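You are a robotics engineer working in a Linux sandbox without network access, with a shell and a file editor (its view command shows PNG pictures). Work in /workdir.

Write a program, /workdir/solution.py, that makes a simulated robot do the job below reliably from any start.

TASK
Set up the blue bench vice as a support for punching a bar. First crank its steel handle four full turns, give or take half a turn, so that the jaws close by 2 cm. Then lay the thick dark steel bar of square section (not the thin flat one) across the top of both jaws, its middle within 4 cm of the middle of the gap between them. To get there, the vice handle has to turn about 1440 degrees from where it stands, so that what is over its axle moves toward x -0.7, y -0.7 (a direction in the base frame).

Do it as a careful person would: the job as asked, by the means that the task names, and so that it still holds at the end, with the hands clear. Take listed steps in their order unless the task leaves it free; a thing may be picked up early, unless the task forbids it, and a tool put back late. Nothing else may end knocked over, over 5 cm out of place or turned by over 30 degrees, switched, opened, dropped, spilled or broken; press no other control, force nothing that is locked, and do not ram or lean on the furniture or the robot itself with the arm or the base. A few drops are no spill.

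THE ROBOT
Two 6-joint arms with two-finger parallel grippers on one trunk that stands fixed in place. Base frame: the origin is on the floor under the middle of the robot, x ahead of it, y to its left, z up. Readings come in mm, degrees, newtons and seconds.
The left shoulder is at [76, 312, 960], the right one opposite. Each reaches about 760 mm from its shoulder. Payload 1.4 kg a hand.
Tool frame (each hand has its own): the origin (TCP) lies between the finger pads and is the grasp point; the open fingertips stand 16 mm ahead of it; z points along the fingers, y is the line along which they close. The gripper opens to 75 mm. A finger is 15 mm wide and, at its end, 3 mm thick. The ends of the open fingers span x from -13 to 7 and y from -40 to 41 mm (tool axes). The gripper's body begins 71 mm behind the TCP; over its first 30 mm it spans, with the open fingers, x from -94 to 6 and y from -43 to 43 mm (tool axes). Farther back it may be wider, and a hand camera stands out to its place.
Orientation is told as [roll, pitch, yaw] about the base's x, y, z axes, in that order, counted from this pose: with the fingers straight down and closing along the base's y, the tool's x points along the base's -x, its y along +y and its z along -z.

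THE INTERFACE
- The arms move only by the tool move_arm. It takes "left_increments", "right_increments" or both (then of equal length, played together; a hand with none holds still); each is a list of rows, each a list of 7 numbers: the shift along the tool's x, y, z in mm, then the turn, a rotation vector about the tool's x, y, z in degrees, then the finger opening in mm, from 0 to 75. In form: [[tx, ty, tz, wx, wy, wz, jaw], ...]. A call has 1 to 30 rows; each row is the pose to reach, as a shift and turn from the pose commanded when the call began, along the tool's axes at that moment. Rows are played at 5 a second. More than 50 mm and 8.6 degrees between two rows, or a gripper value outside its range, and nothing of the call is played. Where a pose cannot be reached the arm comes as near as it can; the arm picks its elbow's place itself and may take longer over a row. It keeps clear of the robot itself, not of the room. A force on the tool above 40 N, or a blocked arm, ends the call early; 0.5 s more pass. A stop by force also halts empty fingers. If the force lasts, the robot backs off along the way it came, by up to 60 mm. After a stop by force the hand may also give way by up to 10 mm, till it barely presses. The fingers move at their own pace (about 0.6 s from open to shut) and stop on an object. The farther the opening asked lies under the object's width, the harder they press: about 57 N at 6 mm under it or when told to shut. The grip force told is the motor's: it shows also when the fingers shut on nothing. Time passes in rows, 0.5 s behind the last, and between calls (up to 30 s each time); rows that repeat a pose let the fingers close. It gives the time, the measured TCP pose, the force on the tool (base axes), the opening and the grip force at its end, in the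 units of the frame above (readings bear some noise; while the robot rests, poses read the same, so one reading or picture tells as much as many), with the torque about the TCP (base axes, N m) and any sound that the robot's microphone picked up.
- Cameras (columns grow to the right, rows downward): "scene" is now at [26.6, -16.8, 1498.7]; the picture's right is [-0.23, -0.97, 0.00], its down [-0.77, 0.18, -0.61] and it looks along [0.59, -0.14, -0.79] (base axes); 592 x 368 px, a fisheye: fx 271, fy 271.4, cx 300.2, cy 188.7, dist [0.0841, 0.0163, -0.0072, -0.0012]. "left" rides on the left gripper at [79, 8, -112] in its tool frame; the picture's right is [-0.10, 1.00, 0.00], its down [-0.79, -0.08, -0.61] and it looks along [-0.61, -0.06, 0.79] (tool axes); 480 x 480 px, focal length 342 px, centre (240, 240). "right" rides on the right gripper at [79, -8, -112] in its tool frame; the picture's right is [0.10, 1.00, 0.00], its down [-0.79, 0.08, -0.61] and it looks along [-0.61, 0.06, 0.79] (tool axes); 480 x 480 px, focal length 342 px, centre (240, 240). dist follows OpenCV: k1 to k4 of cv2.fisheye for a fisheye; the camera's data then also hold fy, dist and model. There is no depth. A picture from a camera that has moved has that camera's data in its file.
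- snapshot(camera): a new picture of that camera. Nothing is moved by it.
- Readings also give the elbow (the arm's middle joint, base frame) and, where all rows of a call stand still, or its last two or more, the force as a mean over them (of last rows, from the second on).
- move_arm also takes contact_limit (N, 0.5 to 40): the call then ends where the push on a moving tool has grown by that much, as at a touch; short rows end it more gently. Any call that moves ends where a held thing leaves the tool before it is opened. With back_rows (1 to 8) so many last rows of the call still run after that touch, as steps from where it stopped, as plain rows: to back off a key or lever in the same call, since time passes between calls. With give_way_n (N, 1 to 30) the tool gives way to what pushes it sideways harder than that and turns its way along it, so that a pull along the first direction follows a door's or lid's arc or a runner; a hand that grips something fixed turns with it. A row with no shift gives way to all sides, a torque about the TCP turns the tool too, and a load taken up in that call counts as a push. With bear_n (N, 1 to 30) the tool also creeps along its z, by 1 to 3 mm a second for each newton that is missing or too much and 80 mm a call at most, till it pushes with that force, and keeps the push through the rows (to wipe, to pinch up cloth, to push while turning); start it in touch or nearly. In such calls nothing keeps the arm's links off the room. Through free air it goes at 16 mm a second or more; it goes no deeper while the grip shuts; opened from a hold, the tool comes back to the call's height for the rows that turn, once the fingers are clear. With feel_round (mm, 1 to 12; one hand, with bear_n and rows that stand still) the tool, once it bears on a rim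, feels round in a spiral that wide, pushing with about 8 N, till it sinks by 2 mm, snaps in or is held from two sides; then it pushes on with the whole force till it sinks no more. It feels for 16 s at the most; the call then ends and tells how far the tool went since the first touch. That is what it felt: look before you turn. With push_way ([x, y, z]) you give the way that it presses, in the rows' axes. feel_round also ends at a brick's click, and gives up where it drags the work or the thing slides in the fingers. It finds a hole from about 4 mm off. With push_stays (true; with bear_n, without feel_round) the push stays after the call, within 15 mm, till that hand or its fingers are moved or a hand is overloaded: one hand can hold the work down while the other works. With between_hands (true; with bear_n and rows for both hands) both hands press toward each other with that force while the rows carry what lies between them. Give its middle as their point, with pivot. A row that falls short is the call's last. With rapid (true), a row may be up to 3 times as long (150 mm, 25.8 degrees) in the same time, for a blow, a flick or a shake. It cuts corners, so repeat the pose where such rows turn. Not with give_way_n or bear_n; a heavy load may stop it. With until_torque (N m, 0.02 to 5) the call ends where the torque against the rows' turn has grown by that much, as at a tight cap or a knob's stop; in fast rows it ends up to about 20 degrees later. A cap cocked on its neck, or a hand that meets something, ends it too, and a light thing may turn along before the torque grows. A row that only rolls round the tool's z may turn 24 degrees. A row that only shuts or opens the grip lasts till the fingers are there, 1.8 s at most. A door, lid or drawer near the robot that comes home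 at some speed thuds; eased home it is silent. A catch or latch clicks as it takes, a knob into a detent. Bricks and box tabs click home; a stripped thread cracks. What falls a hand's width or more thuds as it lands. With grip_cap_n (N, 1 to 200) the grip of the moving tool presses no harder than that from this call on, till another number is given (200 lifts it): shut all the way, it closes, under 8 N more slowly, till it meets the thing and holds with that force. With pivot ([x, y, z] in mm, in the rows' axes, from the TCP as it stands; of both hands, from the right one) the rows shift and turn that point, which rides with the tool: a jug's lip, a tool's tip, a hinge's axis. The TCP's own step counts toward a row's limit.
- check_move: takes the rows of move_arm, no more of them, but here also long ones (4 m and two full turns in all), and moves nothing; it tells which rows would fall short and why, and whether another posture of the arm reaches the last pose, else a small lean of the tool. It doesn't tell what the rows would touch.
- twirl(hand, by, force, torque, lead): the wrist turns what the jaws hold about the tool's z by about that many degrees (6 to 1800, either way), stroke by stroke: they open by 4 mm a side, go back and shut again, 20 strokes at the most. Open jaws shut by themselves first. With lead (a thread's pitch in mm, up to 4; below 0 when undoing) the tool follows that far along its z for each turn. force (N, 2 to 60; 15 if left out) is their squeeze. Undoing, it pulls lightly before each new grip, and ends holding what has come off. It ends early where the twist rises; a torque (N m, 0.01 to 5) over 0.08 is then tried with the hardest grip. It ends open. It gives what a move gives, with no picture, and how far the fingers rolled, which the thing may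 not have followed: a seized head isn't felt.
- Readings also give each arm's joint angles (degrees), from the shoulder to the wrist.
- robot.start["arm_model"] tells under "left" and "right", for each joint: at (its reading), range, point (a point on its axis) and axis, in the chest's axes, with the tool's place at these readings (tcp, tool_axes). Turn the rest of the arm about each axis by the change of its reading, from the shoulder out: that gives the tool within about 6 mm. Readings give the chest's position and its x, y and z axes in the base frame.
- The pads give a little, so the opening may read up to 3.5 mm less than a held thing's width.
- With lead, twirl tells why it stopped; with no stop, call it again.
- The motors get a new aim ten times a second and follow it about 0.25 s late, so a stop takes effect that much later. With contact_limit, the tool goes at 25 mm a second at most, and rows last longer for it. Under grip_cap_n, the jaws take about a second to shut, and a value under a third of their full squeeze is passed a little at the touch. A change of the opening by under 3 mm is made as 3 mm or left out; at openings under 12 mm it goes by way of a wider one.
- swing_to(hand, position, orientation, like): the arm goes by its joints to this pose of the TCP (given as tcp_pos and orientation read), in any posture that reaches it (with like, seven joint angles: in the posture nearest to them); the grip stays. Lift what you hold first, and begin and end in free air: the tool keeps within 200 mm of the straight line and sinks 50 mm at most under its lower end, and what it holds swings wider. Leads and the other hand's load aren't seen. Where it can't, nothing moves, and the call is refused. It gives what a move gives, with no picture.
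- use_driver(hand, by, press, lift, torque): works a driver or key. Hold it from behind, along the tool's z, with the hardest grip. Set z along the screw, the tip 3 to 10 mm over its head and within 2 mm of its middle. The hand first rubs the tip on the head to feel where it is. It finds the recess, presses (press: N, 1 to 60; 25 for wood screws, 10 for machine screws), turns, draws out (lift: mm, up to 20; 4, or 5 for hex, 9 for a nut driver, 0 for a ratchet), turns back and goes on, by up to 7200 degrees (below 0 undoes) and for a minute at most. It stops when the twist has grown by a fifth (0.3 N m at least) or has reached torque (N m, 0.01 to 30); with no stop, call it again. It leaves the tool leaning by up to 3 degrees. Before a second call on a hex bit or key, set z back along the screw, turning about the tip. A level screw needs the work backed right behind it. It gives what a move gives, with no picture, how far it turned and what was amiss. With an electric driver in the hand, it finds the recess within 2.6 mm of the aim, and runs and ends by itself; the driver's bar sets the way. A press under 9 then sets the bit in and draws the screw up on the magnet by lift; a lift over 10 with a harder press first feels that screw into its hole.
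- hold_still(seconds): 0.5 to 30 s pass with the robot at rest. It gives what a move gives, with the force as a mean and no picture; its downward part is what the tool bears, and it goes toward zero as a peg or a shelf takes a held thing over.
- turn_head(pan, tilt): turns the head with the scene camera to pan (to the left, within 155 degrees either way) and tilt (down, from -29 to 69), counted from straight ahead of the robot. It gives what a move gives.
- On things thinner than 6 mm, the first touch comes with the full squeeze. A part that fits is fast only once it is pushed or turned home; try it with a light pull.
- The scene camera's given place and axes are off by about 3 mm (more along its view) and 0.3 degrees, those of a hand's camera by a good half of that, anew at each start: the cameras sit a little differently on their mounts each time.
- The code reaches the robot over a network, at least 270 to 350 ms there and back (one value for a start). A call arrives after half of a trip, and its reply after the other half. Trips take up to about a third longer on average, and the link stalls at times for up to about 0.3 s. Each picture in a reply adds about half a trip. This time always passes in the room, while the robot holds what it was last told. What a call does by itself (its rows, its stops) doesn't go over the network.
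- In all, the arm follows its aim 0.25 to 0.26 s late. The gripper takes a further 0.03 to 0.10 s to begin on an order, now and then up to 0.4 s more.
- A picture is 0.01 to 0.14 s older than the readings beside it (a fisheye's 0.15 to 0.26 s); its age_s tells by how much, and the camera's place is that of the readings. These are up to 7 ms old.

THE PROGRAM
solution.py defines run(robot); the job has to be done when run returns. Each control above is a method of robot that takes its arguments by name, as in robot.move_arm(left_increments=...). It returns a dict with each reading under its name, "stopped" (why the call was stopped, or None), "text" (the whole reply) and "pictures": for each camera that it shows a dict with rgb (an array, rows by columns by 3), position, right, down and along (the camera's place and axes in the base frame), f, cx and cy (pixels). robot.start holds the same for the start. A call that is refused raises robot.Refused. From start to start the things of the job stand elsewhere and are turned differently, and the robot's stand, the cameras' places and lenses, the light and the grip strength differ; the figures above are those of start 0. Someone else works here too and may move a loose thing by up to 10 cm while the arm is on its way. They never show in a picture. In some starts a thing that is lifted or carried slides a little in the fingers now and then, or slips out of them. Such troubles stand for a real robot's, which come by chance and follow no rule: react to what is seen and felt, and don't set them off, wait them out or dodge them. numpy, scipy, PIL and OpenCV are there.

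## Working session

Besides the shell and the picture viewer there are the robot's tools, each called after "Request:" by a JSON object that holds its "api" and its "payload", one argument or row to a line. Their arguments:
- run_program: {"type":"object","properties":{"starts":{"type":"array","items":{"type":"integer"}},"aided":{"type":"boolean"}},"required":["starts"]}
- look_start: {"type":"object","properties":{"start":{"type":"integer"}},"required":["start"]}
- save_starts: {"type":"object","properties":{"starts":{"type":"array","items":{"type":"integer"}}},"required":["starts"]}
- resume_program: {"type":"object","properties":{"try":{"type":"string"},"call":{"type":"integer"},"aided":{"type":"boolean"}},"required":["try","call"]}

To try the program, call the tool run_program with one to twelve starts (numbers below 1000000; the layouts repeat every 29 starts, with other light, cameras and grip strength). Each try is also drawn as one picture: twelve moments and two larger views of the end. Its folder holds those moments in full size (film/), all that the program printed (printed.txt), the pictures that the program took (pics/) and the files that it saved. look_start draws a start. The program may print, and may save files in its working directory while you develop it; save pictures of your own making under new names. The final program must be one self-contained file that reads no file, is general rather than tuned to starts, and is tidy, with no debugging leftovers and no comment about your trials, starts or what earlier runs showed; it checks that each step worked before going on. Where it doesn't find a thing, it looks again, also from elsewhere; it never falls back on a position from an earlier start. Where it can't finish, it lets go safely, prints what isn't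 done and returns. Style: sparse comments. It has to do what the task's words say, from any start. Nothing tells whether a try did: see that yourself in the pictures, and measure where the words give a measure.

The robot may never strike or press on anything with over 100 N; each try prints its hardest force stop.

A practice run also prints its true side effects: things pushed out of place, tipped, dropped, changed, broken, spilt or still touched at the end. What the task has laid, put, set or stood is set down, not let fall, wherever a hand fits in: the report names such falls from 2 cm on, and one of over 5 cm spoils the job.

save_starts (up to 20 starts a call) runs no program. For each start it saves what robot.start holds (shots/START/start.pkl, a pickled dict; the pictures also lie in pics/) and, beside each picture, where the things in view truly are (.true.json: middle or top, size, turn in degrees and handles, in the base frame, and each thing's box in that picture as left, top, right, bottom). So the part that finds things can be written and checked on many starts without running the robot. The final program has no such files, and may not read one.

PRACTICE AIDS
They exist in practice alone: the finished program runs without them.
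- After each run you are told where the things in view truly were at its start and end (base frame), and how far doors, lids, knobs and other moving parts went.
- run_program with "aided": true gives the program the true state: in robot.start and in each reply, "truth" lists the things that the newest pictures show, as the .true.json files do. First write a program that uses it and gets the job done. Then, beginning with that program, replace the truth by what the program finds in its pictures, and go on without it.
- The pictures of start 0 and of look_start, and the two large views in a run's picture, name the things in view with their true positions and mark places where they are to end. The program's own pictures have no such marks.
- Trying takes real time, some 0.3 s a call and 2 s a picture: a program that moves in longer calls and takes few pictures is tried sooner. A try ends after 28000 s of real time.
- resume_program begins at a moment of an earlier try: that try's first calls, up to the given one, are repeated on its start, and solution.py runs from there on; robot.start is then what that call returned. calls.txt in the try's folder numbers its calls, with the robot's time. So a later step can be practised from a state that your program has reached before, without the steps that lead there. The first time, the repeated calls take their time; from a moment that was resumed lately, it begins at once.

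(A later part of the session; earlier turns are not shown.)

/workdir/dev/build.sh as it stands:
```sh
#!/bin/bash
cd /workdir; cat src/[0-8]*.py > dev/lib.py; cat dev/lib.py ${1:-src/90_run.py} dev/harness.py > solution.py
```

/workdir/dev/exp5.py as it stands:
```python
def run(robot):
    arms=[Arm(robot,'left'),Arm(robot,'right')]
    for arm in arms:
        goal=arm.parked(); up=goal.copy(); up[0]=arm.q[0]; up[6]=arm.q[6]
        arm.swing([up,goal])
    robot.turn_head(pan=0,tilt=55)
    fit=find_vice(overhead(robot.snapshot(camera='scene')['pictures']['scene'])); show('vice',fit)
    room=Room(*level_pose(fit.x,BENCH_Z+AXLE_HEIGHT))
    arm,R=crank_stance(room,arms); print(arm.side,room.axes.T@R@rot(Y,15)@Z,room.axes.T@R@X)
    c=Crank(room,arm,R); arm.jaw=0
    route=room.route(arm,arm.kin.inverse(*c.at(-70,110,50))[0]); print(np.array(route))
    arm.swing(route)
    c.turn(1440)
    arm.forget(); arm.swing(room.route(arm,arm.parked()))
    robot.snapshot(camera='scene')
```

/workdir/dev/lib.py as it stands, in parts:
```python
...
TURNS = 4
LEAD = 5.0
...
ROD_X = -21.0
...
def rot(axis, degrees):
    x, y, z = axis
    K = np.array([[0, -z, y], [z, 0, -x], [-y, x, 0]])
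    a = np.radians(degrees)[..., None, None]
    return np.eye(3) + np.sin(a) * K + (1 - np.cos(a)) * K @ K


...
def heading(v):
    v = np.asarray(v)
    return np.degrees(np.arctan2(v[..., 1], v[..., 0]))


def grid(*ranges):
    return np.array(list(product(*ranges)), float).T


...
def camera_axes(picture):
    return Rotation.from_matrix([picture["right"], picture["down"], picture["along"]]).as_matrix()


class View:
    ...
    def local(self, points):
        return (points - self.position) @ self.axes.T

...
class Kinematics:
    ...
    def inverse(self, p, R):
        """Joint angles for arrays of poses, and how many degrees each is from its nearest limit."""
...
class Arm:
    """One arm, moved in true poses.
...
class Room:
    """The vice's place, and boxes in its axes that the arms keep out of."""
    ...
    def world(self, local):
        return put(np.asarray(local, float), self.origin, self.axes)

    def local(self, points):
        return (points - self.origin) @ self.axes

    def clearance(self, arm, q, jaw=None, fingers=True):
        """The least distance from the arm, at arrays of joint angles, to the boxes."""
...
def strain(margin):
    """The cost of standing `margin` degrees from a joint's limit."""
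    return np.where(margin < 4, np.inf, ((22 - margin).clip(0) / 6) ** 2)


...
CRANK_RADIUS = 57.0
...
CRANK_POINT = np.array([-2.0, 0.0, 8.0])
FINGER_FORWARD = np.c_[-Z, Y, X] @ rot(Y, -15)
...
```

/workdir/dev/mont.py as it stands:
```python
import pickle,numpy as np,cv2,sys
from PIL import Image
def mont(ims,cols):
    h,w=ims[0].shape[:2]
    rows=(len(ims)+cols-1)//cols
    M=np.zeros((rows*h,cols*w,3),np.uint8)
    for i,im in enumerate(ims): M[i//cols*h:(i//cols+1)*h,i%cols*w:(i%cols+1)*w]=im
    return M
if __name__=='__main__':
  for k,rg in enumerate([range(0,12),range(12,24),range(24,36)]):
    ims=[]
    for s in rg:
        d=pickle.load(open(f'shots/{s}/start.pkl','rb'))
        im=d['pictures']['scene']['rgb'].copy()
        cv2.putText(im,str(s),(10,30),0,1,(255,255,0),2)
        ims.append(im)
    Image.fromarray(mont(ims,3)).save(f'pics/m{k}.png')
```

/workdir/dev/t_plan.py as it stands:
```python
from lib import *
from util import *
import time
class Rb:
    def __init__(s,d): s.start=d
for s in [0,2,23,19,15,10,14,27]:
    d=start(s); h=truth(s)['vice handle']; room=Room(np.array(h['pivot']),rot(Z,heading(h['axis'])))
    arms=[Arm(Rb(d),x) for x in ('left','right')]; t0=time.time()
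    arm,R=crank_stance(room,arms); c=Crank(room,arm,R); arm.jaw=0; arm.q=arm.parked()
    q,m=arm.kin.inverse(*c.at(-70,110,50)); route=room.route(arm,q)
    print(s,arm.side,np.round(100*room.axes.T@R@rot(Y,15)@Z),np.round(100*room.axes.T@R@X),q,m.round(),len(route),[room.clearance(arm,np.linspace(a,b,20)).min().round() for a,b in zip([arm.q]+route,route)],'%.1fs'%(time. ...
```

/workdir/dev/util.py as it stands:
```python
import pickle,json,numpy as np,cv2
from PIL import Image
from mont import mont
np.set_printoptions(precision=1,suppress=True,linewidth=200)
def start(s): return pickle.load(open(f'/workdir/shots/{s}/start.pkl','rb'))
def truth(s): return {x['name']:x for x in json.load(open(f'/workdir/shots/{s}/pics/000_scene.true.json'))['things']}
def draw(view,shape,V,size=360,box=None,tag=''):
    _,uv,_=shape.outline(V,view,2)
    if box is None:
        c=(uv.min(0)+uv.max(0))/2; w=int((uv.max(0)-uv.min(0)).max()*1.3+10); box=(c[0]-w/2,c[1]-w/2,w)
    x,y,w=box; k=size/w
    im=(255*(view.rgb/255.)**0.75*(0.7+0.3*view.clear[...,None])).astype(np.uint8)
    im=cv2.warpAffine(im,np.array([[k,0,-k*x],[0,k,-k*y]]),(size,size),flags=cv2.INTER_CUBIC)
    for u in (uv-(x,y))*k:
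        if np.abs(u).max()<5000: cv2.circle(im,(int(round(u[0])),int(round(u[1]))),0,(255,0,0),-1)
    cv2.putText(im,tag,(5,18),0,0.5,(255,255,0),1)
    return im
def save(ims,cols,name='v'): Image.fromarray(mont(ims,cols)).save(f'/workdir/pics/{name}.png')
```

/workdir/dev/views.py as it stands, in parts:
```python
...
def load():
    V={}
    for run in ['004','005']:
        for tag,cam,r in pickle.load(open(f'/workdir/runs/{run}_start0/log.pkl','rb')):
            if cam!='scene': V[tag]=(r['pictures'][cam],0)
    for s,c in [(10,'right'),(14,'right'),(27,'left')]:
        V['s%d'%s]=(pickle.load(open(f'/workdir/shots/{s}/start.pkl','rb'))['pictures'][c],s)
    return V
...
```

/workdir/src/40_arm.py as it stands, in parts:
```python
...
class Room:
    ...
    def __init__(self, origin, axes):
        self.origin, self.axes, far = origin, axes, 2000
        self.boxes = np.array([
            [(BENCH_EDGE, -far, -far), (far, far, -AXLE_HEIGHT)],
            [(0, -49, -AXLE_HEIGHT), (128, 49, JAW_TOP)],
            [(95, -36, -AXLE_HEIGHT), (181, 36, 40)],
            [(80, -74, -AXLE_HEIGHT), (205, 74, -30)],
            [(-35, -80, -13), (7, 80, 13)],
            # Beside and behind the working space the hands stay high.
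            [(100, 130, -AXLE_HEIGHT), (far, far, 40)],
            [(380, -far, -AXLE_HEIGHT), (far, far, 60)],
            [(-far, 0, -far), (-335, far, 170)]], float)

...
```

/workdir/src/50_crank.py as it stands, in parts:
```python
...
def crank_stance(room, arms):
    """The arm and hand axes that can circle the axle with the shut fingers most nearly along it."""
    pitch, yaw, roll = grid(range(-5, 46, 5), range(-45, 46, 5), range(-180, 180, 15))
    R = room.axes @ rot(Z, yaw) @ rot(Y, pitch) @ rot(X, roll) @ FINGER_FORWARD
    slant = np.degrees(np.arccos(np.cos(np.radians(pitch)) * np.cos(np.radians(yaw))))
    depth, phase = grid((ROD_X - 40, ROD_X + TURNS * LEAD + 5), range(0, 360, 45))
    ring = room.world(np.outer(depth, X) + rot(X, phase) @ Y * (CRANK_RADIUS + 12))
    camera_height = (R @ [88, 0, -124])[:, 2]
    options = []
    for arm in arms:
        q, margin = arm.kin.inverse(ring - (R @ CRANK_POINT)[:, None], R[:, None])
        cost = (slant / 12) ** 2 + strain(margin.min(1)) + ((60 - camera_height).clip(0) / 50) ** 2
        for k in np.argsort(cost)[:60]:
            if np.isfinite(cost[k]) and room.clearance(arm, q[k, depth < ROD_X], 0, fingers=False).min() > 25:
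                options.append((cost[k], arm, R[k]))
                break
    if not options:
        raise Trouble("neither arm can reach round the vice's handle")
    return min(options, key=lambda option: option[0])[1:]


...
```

View /workdir/start0/pics/000_scene.png

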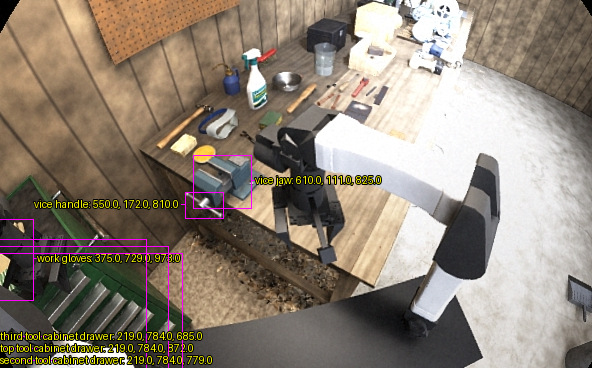

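```bash
cd /workdir; ls runs runs/* | head -60; cat shots/23/pics/000_scene.true.json | head -120; python -c "
import pickle
d=pickle.load(open('shots/0/start.pkl','rb'));print(d['arm_model']['left']);print(d['text'])"
```

```text
runs:
002_start1
004_start0
005_start0
006_start0
007_start0

runs/002_start1:
pics

runs/004_start0:
calls.txt
film
film.png
log.pkl
pics
printed.txt
solution.py

runs/005_start0:
calls.txt
film
film.png
log.pkl
pics
printed.txt
solution.py

runs/006_start0:
calls.txt
film
film.png
log.pkl
pics
printed.txt
solution.py

runs/007_start0:
calls.pkl
calls.txt
film
film.png
log.pkl
pics
printed.txt
solution.py
{"time_s": 0.0, "things": [{"name": "vice handle", "centre": [620.0, 101.0, 810.0], "handles": [[619.0, 103.0, 810.0]], "moves": "turns", "axis": [0.71, -0.71, 0.0], "pivot": [634.0, 88.0, 810.0], "now": -0.0, "shut_open": [0.0, 2448.0], "box": [248, 74, 284, 104]}, {"name": "square steel bar", "centre": [557.0, -230.0, 771.0], "size": [150.0, 22.0, 22.0], "yaw": 168.0, "tilt": 0, "foot_top_z": [760.0, 782.0], "box": [360, 112, 370, 132]}, {"name": "vice jaw", "centre": [681.0, 41.0, 825.0], "moves": "slides", "axis": [0.71, -0.71, 0.0], "now": -0.0, "shut_open": [0.0, 34.0], "box": [258, 52, 317, 94]}, {"name": "work gloves", "centre": [446.0, 659.0, 973.0], "size": [270.0, 161.0, 26.0], "yaw": 35.0, "tilt": 0, "foot_top_z": [960.0, 986.0], "box": [44, 78, 107, 158]}, {"name": "top tool cabinet drawer", "centre": [289.0, 714.0, 872.0], "handles": [[174.0, 598.0, 912.0]], "moves": "slides", "axis": [-0.71, -0.71, 0.0], "now": 0.0, "shut_open": [0.0, 375.0], "box": [-9, 119, 167, 309]}, {"name": "second tool cabinet drawer", "centre": [289.0, 714.0, 779.0], "handles": [[174.0, 598.0, 819.0]], "moves": "slides", "axis": [-0.71, -0.71, 0.0], "now":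 0.0, "shut_open": [0.0, 375.0], "box": [16, 137, 180, 307]}, {"name": "third tool cabinet drawer", "centre": [289.0, 714.0, 685.0], "handles": [[174.0, 598.0, 725.0]], "moves": "slides", "axis": [-0.71, -0.71, 0.0], "now": 0.0, "shut_open": [0.0, 375.0], "box": [37, 153, 190, 305]}]}{'at': [-37.25, 4.84, 0.0, 93.35, 81.39, 90.58, -36.99], 'range': [[-148.0, 173.0], [-88.0, 118.0], [0.0, 0.0], [2.0, 175.0], [-88.0, 88.0], [2.0, 178.0], [-118.0, 118.0]], 'point': [[60.0, 300.0, -40.9], [75.9, 312.1, 0.0], [75.9, 312.1, 0.0], [93.7, 325.6, 263.1], [293.5, 477.5, 287.6], [325.4, 501.8, 213.9], [293.9, 478.3, 178.3]], 'axis': [[0.0, 0.0, -1.0], [-0.6053, 0.796, 0.0], [0.0, 0.0, 0.0], [-0.6053, 0.796, 0.0], [-0.6053, 0.796, 0.0], [0.796, 0.6053, 0.0075], [0.0002, -0.0126, 0.9999]], 'slides': [False, False, False, False, False, False, False], 'tcp': [249.9, 479.8, 47.3], 'tool_axes': [[-1.0, -0.0046, 0.0002], [-0.0046, 0.9999, 0.0126], [-0.0002, 0.0126, -0.9999]]}
time: 0.0
left_tcp_pos: [249.9, 479.8, 1007.2]
left_orientation: [0.7, 0.0, 0.3]
left_force: [1.0, 0.3, -0.2]
left_ft_torque: [0.0, -0.01, 0.01]
left_opening: 75.0
left_grasp_force: 0.0
left_joint angles: [-37.2, 4.8, 0.0, 93.3, 81.4, 90.6, -37.0]
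left_elbow: [93.9, 325.9, 1223.1]
right_tcp_pos: [257.5, -88.8, 1009.5]
right_orientation: [0.3, -0.1, 0.2]
right_force: [-0.1, -0.2, -0.5]
right_ft_torque: [0.01, -0.04, 0.01]
right_opening: 75.0
right_grasp_force: 0.0
right_joint angles: [41.1, 10.8, 0.0, 86.0, 83.0, 89.8, 40.8]
right_elbow: [111.9, -254.1, 1219.0]
chest position: [0.1, 0.0, 960.1]
chest axes: [[1.0, 0.0, 0.0], [0.0, 1.0, 0.0], [0.0, 0.0, 1.0]]
head pan, tilt: [-13.1, 52.6]
```

```bash
cd /workdir; bash dev/build.sh dev/exp5.py; cd dev; cat > t_st.py <<'E'
from lib import *
from util import *
class Rb:
    def __init__(s,d): s.start=d
for s in [0,2,23,19,15,10,14,27]:
    d=start(s); h=truth(s)['vice handle']; room=Room(np.array(h['pivot']),rot(Z,heading(h['axis'])))
    arms=[Arm(Rb(d),x) for x in ('left','right')]
    pitch, yaw, roll = grid(range(-5, 46, 5), range(-45, 46, 5), range(-180, 180, 15))
    R = room.axes @ rot(Z, yaw) @ rot(Y, pitch) @ rot(X, roll) @ FINGER_FORWARD
    slant = np.degrees(np.arccos(np.cos(np.radians(pitch)) * np.cos(np.radians(yaw))))
    depth, phase = grid((ROD_X - 40, ROD_X + TURNS * LEAD + 5), range(0, 360, 45))
    ring = room.world(np.outer(depth, X) + rot(X, phase) @ Y * (CRANK_RADIUS + 12))
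    ch = (R @ [88, 0, -124])[:, 2]
    print('start',s,h['pivot'])
    for arm in arms:
        q, margin = arm.kin.inverse(ring - (R @ CRANK_POINT)[:, None], R[:, None])
        cost = (slant / 12) ** 2 + strain(margin.min(1)) + ((60 - ch).clip(0) / 50) ** 2
        for k in np.argsort(cost)[:5]:
            if np.isfinite(cost[k]):
                print('  ',arm.side,pitch[k],yaw[k],roll[k],'cost %.1f margin %.0f cam %.0f'%(cost[k],margin[k].min(),ch[k]),room.clearance(arm, q[k, depth < ROD_X], 0, fingers=False).min().round(),room.clearance(arm, q[k, depth > ROD_X], 0, fingers=False).min().round())
E
python t_st.py
```

```text
start 0 [563.0, 158.0, 810.0]
   left 15.0 -15.0 -120.0 cost 3.3 margin 19 cam 82 2.0 3.0
   left 15.0 -10.0 -120.0 cost 3.4 margin 16 cam 82 4.0 4.0
   left 20.0 -10.0 -120.0 cost 3.7 margin 19 cam 88 12.0 -0.0
   left 20.0 -10.0 -105.0 cost 3.8 margin 19 cam 62 10.0 1.0
   left 10.0 -20.0 -120.0 cost 3.8 margin 18 cam 75 -1.0 5.0
start 2 [492.0, 159.0, 810.0]
   left 20.0 -15.0 -120.0 cost 5.1 margin 16 cam 88 28.0 -1.0
   left 25.0 -10.0 -120.0 cost 5.2 margin 19 cam 94 33.0 -3.0
   left 20.0 -20.0 -120.0 cost 5.4 margin 25 cam 88 34.0 -2.0
   left 15.0 -20.0 -120.0 cost 5.8 margin 15 cam 82 28.0 2.0
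   left 25.0 -15.0 -120.0 cost 5.8 margin 22 cam 94 36.0 -4.0
start 23 [634.0, 88.0, 810.0]
   left 15.0 -5.0 -105.0 cost 2.0 margin 19 cam 54 -19.0 5.0
   left 15.0 -10.0 -105.0 cost 2.3 margin 22 cam 54 -17.0 1.0
   left 15.0 0.0 -105.0 cost 2.6 margin 16 cam 54 -16.0 5.0
   left 20.0 0.0 -105.0 cost 2.8 margin 22 cam 62 -13.0 1.0
   left 10.0 -15.0 -105.0 cost 2.8 margin 18 cam 47 -28.0 -5.0
start 19 [598.0, 194.0, 810.0]
   left 15.0 -10.0 -105.0 cost 2.4 margin 20 cam 54 8.0 5.0
   left 15.0 -10.0 -120.0 cost 2.5 margin 19 cam 82 10.0 4.0
   left 10.0 -15.0 -120.0 cost 2.7 margin 18 cam 75 4.0 7.0
   left 10.0 -10.0 -120.0 cost 2.9 margin 15 cam 75 6.0 8.0
   left 15.0 -5.0 -120.0 cost 2.9 margin 16 cam 82 9.0 4.0
start 15 [563.0, 88.0, 810.0]
   left 20.0 -15.0 -105.0 cost 4.4 margin 20 cam 62 -7.0 1.0
   left 20.0 -10.0 -105.0 cost 4.5 margin 16 cam 62 -7.0 1.0
   left 25.0 -5.0 -105.0 cost 4.5 margin 22 cam 68 1.0 -2.0
   left 25.0 0.0 -105.0 cost 4.5 margin 19 cam 68 -0.0 -3.0
   left 15.0 -15.0 -120.0 cost 4.9 margin 14 cam 82 -14.0 3.0
   right 10.0 45.0 -105.0 cost 15.1 margin 18 cam 47 -3.0 -15.0
   right 5.0 45.0 -105.0 cost 15.2 margin 16 cam 39 1.0 -15.0
   right 10.0 45.0 -90.0 cost 15.7 margin 18 cam 17 -8.0 -15.0
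   right 15.0 45.0 -105.0 cost 15.9 margin 17 cam 54 -8.0 -15.0
   right 15.0 45.0 -90.0 cost 16.1 margin 19 cam 25 -2.0 -17.0
start 10 [510.0, -286.0, 810.0]
   right 10.0 20.0 -150.0 cost 3.6 margin 20 cam 117 63.0 -2.0
   right 10.0 20.0 -135.0 cost 3.8 margin 18 cam 98 61.0 -1.0
   right 5.0 20.0 -150.0 cost 4.0 margin 16 cam 109 63.0 -1.0
   right 15.0 15.0 -105.0 cost 4.0 margin 16 cam 54 57.0 -7.0
   right 15.0 20.0 -150.0 cost 4.3 margin 22 cam 123 62.0 -1.0
start 14 [510.0, -236.0, 810.0]
   left 10.0 25.0 -105.0 cost 6.2 margin 16 cam 47 41.0 -7.0
   left 5.0 25.0 -105.0 cost 6.5 margin 14 cam 39 44.0 -6.0
   left 10.0 25.0 -90.0 cost 6.9 margin 16 cam 17 42.0 -21.0
   left 15.0 25.0 -105.0 cost 7.4 margin 15 cam 54 37.0 -8.0
   left 15.0 25.0 -90.0 cost 7.5 margin 15 cam 25 41.0 -18.0
   right 10.0 25.0 -135.0 cost 5.4 margin 18 cam 98 54.0 -5.0
   right 15.0 25.0 -135.0 cost 5.8 margin 22 cam 105 48.0 -5.0
   right 15.0 25.0 -120.0 cost 5.9 margin 20 cam 82 39.0 -5.0
   right 10.0 25.0 -120.0 cost 6.3 margin 15 cam 75 43.0 -4.0
   right 5.0 25.0 -135.0 cost 6.5 margin 13 cam 91 60.0 -4.0
start 27 [336.0, 510.0, 810.0]
   left 10.0 -20.0 -150.0 cost 3.5 margin 21 cam 117 62.0 4.0
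   left 10.0 -20.0 -135.0 cost 3.8 margin 18 cam 98 60.0 5.0
   left 15.0 -15.0 -150.0 cost 4.2 margin 16 cam 123 61.0 1.0
   left 15.0 -20.0 -150.0 cost 4.3 margin 21 cam 123 63.0 -1.0
   left 5.0 -20.0 -150.0 cost 4.5 margin 15 cam 109 60.0 3.0
```

```bash
cd /workdir/dev; cat > t_cab.py <<'E'
from lib import *
from util import *
ims=[]
for s in [23,19,0,10,27,15]:
    d=start(s); T=truth(s); h=T['vice handle']; room=Room(np.array(h['pivot']),rot(Z,heading(h['axis'])))
    for k,t in T.items():
        if 'vice' not in k: print(s,k,room.local(np.array(t['centre'])),t.get('size'),[room.local(np.array(x)) for x in t.get('handles',[])])
    ims.append(cv2.resize(d['pictures']['scene']['rgb'],None,fx=1.2,fy=1.2))
save(ims,2)
E
python t_cab.py
```

```text
23 square steel bar [ 170.4 -279.3  -39. ] [150.0, 22.0, 22.0] []
23 work gloves [-536.7  270.8  163. ] [270.0, 161.0, 26.0] []
23 top tool cabinet drawer [-686.6  198.7   62. ] None [array([-685.9,   35.4,  102. ])]
23 second tool cabinet drawer [-686.6  198.7  -31. ] None [array([-685.9,   35.4,    9. ])]
23 third tool cabinet drawer [-686.6  198.7 -125. ] None [array([-685.9,   35.4,  -85. ])]
19 square steel bar [188.8 -96.9 -39. ] [150.0, 22.0, 22.0] []
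0 square steel bar [ 180.3 -259.5  -39. ] [150.0, 22.0, 22.0] []
0 work gloves [-536.7  270.8  163. ] [270.0, 161.0, 26.0] []
0 top tool cabinet drawer [-685.9  199.4   62. ] None [array([-686.6,   36.1,  102. ])]
0 second tool cabinet drawer [-685.9  199.4  -31. ] None [array([-686.6,   36.1,    9. ])]
0 third tool cabinet drawer [-685.9  199.4 -125. ] None [array([-686.6,   36.1,  -85. ])]
10 square steel bar [  98. -213.  -39.] [150.0, 22.0, 22.0] []
10 top tool cabinet drawer [-686.  199.   62.] None [array([-686.,   36.,  102.])]
27 square steel bar [ 154. -269.  -39.] [150.0, 22.0, 22.0] []
15 square steel bar [ 234.1 -275.1  -39. ] [150.0, 22.0, 22.0] []
15 work gloves [-536.7  270.8  163. ] [270.0, 161.0, 26.0] []
15 top tool cabinet drawer [-686.6  198.7   62. ] None [array([-685.9,   35.4,  102. ])]
15 second tool cabinet drawer [-686.6  198.7  -31. ] None [array([-685.9,   35.4,    9. ])]
15 third tool cabinet drawer [-686.6  198.7 -125. ] None [array([-685.9,   35.4,  -85. ])]
```

View /workdir/pics/v.png

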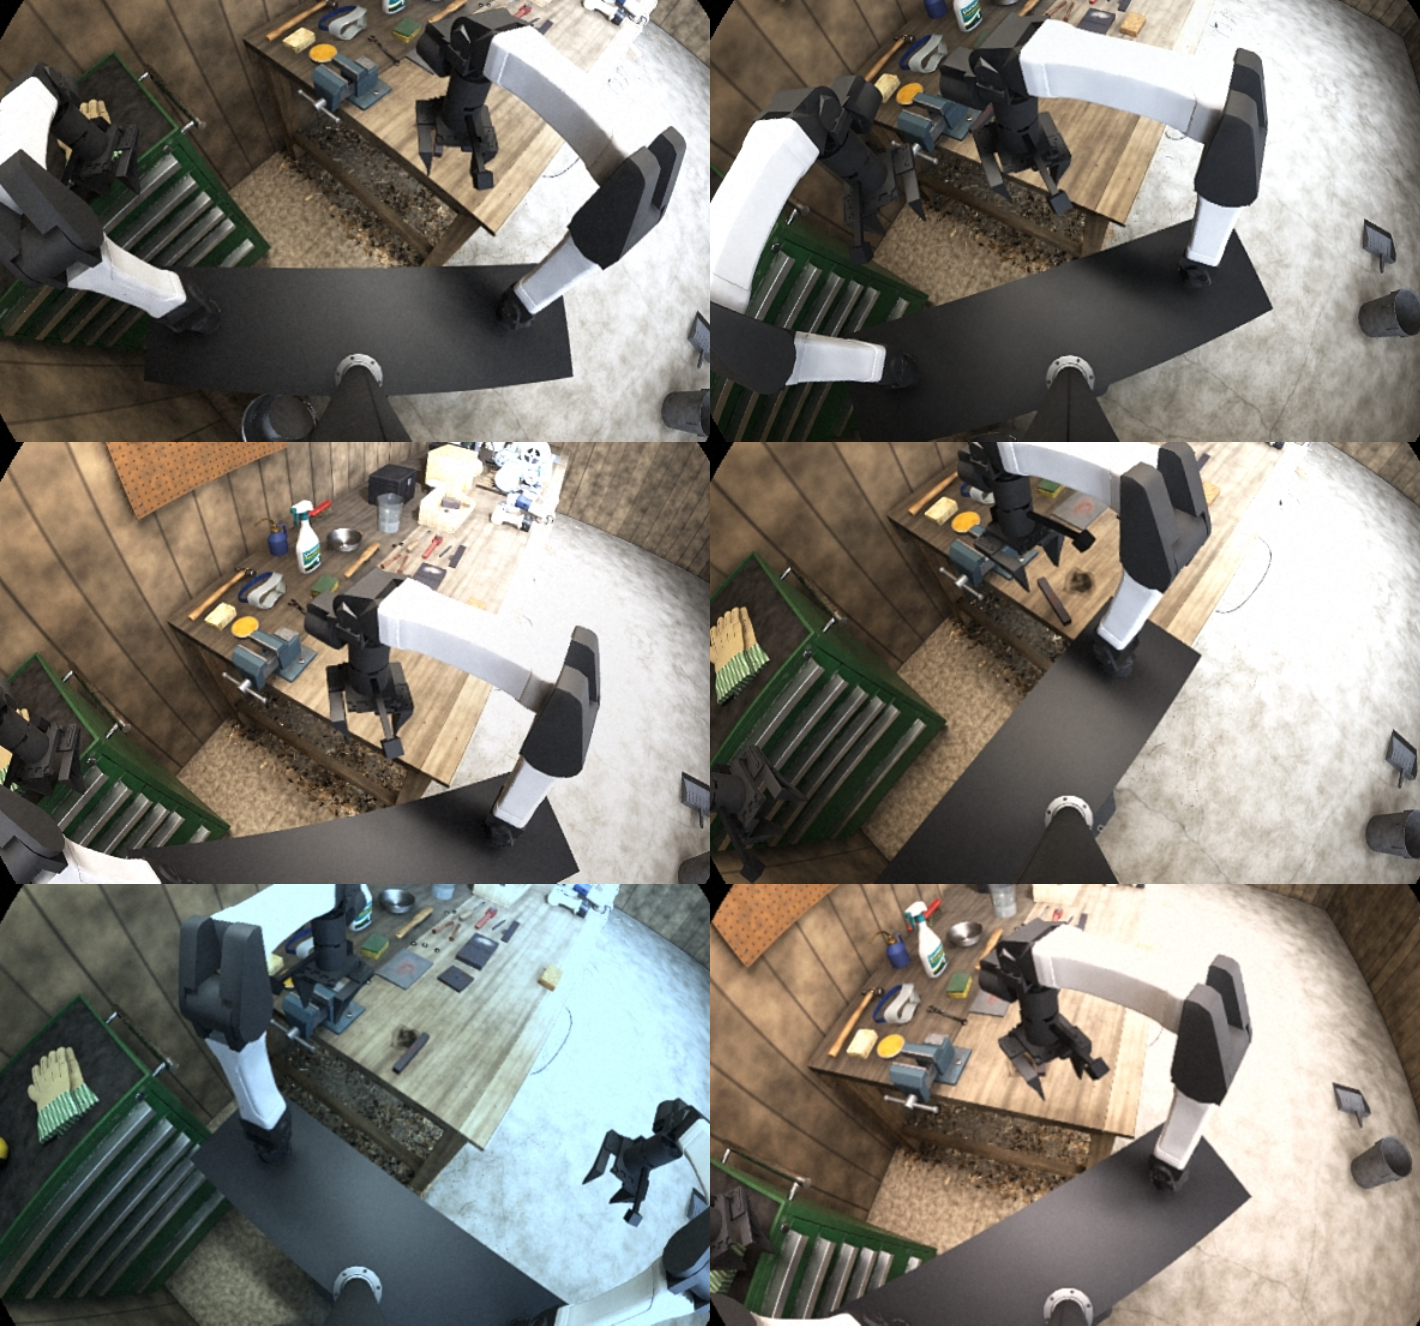

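```bash
cd /workdir/dev; cat > t_cab.py <<'E'
from lib import *
from util import *
def proj(picture,P):
    ray=(P-np.array(picture['position']))@camera_axes(picture).T
    r = np.hypot(ray[..., 0], ray[..., 1]) + 1e-9
    angle = np.arctan2(r, ray[..., 2])
    k = angle * (1 + sum(c * angle ** (2 * n + 2) for n, c in enumerate(picture["dist"]))) / r
    return (picture["f"] * k * ray[..., 0] + picture["cx"] - 0.5).astype(np.float32),(picture["fy"] * k * ray[..., 1] + picture["cy"] - 0.5).astype(np.float32)
ims=[]
for s in [23,0,10,27,14,2]:
    d=start(s); T=truth(s); h=T['vice handle']; room=Room(np.array(h['pivot']),rot(Z,heading(h['axis'])))
    u,v=np.meshgrid(np.arange(-150,-650,-1.),np.arange(400,-100,-1.),indexing='ij')
    P=room.world(np.dstack([u,v,np.full_like(u,150)]))
    im=cv2.remap(d['pictures']['scene']['rgb'],*proj(d['pictures']['scene'],P),cv2.INTER_CUBIC)
    im=(255*(im/255.)**0.6).astype(np.uint8)
    for a in range(-200,-650,-50):
        for b in range(350,-100,-50): cv2.circle(im,(400-b,-150-a),1,(255,0,0),-1)
        cv2.putText(im,str(a),(460,-150-a),0,0.35,(255,255,0))
    for b in range(350,-100,-50): cv2.putText(im,str(b),(390-b,12),0,0.35,(255,255,0))
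    ims.append(im)
save(ims,3)
E
python t_cab.py
```

```text
(no output)
```

View /workdir/pics/v.png

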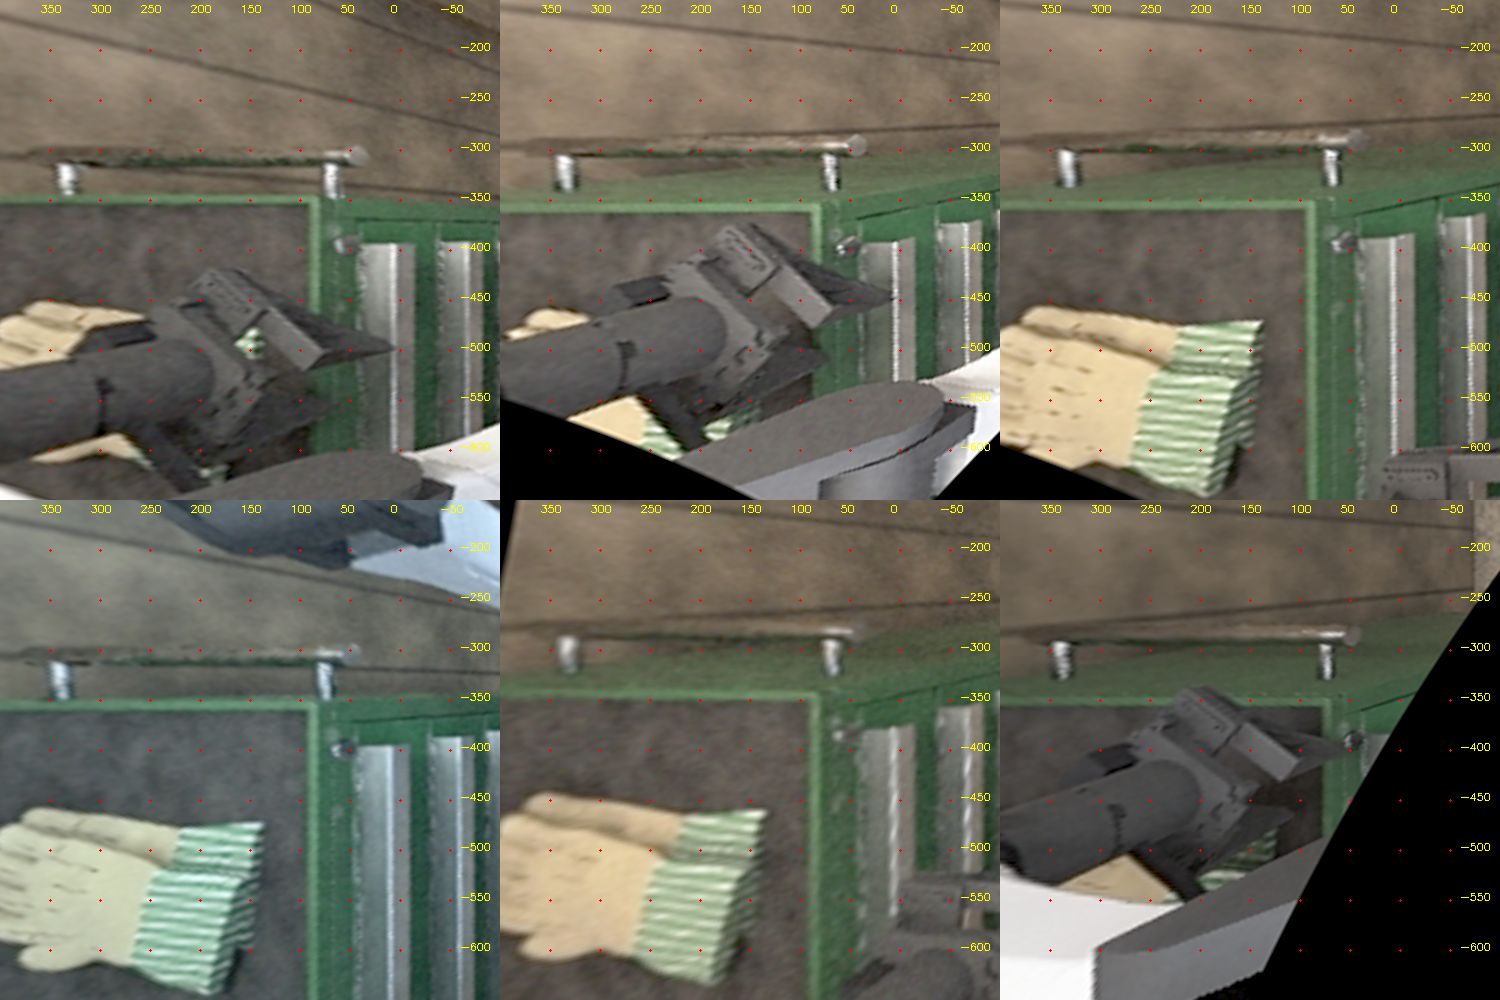

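```bash
cd /workdir; python - <<'E'
import re
p='src/40_arm.py'; s=open(p).read()
s=s.replace("""            [(-far, 0, -far), (-335, far, 170)]], float)""","""            [(-far, 28, -far), (-345, far, 175)],
            [(-far, 60, -far), (-298, far, 125)]], float)""")
open(p,'w').write(s)
p='src/50_crank.py'; s=open(p).read()
old=s[s.index("        for k in np.argsort(cost)[:60]:"):s.index("    if not options:")]
new="""        best = np.argsort(cost)[:200]
        space = room.clearance(arm, q[best][:, depth < ROD_X], 0, fingers=False).min(1)
        cost = cost[best] + np.where(space < 5, np.inf, ((30 - space).clip(0) / 10) ** 2)
        options.append((cost.min(), arm, R[best[cost.argmin()]]))
    cost, arm, R = min(options, key=lambda option: option[0])
"""
s=s.replace(old,new).replace("    if not options:","    if np.isinf(cost):").replace("    return min(options, key=lambda option: option[0])[1:]","    return arm, R")
open(p,'w').write(s)
E
bash dev/build.sh dev/exp5.py; cd dev; python t_st.py; python t_plan.py
```

```text
start 0 [563.0, 158.0, 810.0]
   left 15.0 -15.0 -120.0 cost 3.3 margin 19 cam 82 -3.0 3.0
   left 15.0 -10.0 -120.0 cost 3.4 margin 16 cam 82 -5.0 4.0
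   left 20.0 -10.0 -120.0 cost 3.7 margin 19 cam 88 0.0 -0.0
   left 20.0 -10.0 -105.0 cost 3.8 margin 19 cam 62 -1.0 1.0
   left 10.0 -20.0 -120.0 cost 3.8 margin 18 cam 75 -10.0 5.0
start 2 [492.0, 159.0, 810.0]
   left 20.0 -15.0 -120.0 cost 5.1 margin 16 cam 88 6.0 -1.0
   left 25.0 -10.0 -120.0 cost 5.2 margin 19 cam 94 10.0 -3.0
   left 20.0 -20.0 -120.0 cost 5.4 margin 25 cam 88 7.0 -2.0
   left 15.0 -20.0 -120.0 cost 5.8 margin 15 cam 82 -1.0 2.0
   left 25.0 -15.0 -120.0 cost 5.8 margin 22 cam 94 14.0 -4.0
start 23 [634.0, 88.0, 810.0]
   left 15.0 -5.0 -105.0 cost 2.0 margin 19 cam 54 -8.0 5.0
   left 15.0 -10.0 -105.0 cost 2.3 margin 22 cam 54 -17.0 5.0
   left 15.0 0.0 -105.0 cost 2.6 margin 16 cam 54 5.0 5.0
   left 20.0 0.0 -105.0 cost 2.8 margin 22 cam 62 5.0 1.0
   left 10.0 -15.0 -105.0 cost 2.8 margin 18 cam 47 -22.0 8.0
start 19 [598.0, 194.0, 810.0]
   left 15.0 -10.0 -105.0 cost 2.4 margin 20 cam 54 -1.0 5.0
   left 15.0 -10.0 -120.0 cost 2.5 margin 19 cam 82 -1.0 4.0
   left 10.0 -15.0 -120.0 cost 2.7 margin 18 cam 75 -5.0 7.0
   left 10.0 -10.0 -120.0 cost 2.9 margin 15 cam 75 -4.0 8.0
   left 15.0 -5.0 -120.0 cost 2.9 margin 16 cam 82 6.0 4.0
start 15 [563.0, 88.0, 810.0]
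   left 20.0 -15.0 -105.0 cost 4.4 margin 20 cam 62 -10.0 1.0
   left 20.0 -10.0 -105.0 cost 4.5 margin 16 cam 62 -12.0 1.0
   left 25.0 -5.0 -105.0 cost 4.5 margin 22 cam 68 -2.0 -2.0
   left 25.0 0.0 -105.0 cost 4.5 margin 19 cam 68 7.0 -3.0
   left 15.0 -15.0 -120.0 cost 4.9 margin 14 cam 82 -14.0 3.0
   right 10.0 45.0 -105.0 cost 15.1 margin 18 cam 47 -3.0 -15.0
   right 5.0 45.0 -105.0 cost 15.2 margin 16 cam 39 1.0 -15.0
   right 10.0 45.0 -90.0 cost 15.7 margin 18 cam 17 -8.0 -15.0
   right 15.0 45.0 -105.0 cost 15.9 margin 17 cam 54 -8.0 -15.0
   right 15.0 45.0 -90.0 cost 16.1 margin 19 cam 25 -2.0 -17.0
start 10 [510.0, -286.0, 810.0]
   right 10.0 20.0 -150.0 cost 3.6 margin 20 cam 117 48.0 -2.0
   right 10.0 20.0 -135.0 cost 3.8 margin 18 cam 98 49.0 -1.0
   right 5.0 20.0 -150.0 cost 4.0 margin 16 cam 109 46.0 -1.0
   right 15.0 15.0 -105.0 cost 4.0 margin 16 cam 54 40.0 -7.0
   right 15.0 20.0 -150.0 cost 4.3 margin 22 cam 123 50.0 -1.0
start 14 [510.0, -236.0, 810.0]
   left 10.0 25.0 -105.0 cost 6.2 margin 16 cam 47 41.0 -7.0
   left 5.0 25.0 -105.0 cost 6.5 margin 14 cam 39 44.0 -6.0
   left 10.0 25.0 -90.0 cost 6.9 margin 16 cam 17 42.0 -21.0
   left 15.0 25.0 -105.0 cost 7.4 margin 15 cam 54 37.0 -8.0
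   left 15.0 25.0 -90.0 cost 7.5 margin 15 cam 25 41.0 -18.0
   right 10.0 25.0 -135.0 cost 5.4 margin 18 cam 98 54.0 -5.0
   right 15.0 25.0 -135.0 cost 5.8 margin 22 cam 105 48.0 -5.0
   right 15.0 25.0 -120.0 cost 5.9 margin 20 cam 82 39.0 -5.0
   right 10.0 25.0 -120.0 cost 6.3 margin 15 cam 75 43.0 -4.0
   right 5.0 25.0 -135.0 cost 6.5 margin 13 cam 91 60.0 -4.0
start 27 [336.0, 510.0, 810.0]
   left 10.0 -20.0 -150.0 cost 3.5 margin 21 cam 117 27.0 4.0
   left 10.0 -20.0 -135.0 cost 3.8 margin 18 cam 98 25.0 5.0
   left 15.0 -15.0 -150.0 cost 4.2 margin 16 cam 123 27.0 1.0
   left 15.0 -20.0 -150.0 cost 4.3 margin 21 cam 123 32.0 -1.0
   left 5.0 -20.0 -150.0 cost 4.5 margin 15 cam 109 25.0 3.0
0 left [ 90.   8. -42.] [ 42. -90.  12.] [ -2.1  24.6   0.  144.3 -48.4  67.5  84.9] 31.0 2 [np.float64(39.0), np.float64(57.0)] 0.5s [32.0, 29.0, 36.0, 27.0, 31.0]
2 left [ 86.  -8. -50.] [ 39. -87.  29.] [ -6.   12.1   0.  151.6 -29.8  59.   84.7] 23.0 2 [np.float64(40.0), np.float64(45.0)] 0.4s [25.0, 20.0, 29.0, 21.0, 26.0]
23 left [ 93.  16. -34.] [ 49. -86.  15.] [ 10.6  36.7   0.  129.1 -52.5  82.1  95.8] 22.0 2 [np.float64(56.0), np.float64(57.0)] 0.4s [22.0, 21.0, 24.0, 23.0, 23.0]
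19 left [ 94.  -0. -34.] [ 33. -93.  15.] [-10.3  33.6   0.  133.2 -47.7  54.2  81.2] 37.0 2 [np.float64(42.0), np.float64(45.0)] 0.4s [36.0, 32.0, 39.0, 38.0, 34.0]
15 left [ 89.  16. -42.] [ 50. -86.  12.] [ 13.6  25.2   0.  144.7 -51.8  85.6  95.3] 23.0 2 [np.float64(56.0), np.float64(57.0)] 0.4s [22.0, 21.0, 25.0, 23.0, 24.0]
10 right [ 93.  34. -17.] [ 54. -32.  78.] [ 36.1  63.8   0.   67.   67.5 155.9 -37.8] 21.0 2 [np.float64(44.0), np.float64(57.0)] 0.3s [22.0, 22.0, 18.0, 11.0, 22.0]
14 right [ 89.  42. -17.] [ 63. -46.  63.] [ 41.4  66.    0.   62.1  65.3 159.  -27.7] 19.0 2 [np.float64(41.0), np.float64(57.0)] 0.2s [19.0, 19.0, 19.0, 11.0, 19.0]
27 left [ 93. -34. -17.] [ 21. -59.  78.] [-85.6  31.2   0.  134.9  31.3  24.   38.8] 22.0 1 [np.float64(4.0)] 0.3s [21.0, 21.0, 22.0, 24.0, 22.0]
```

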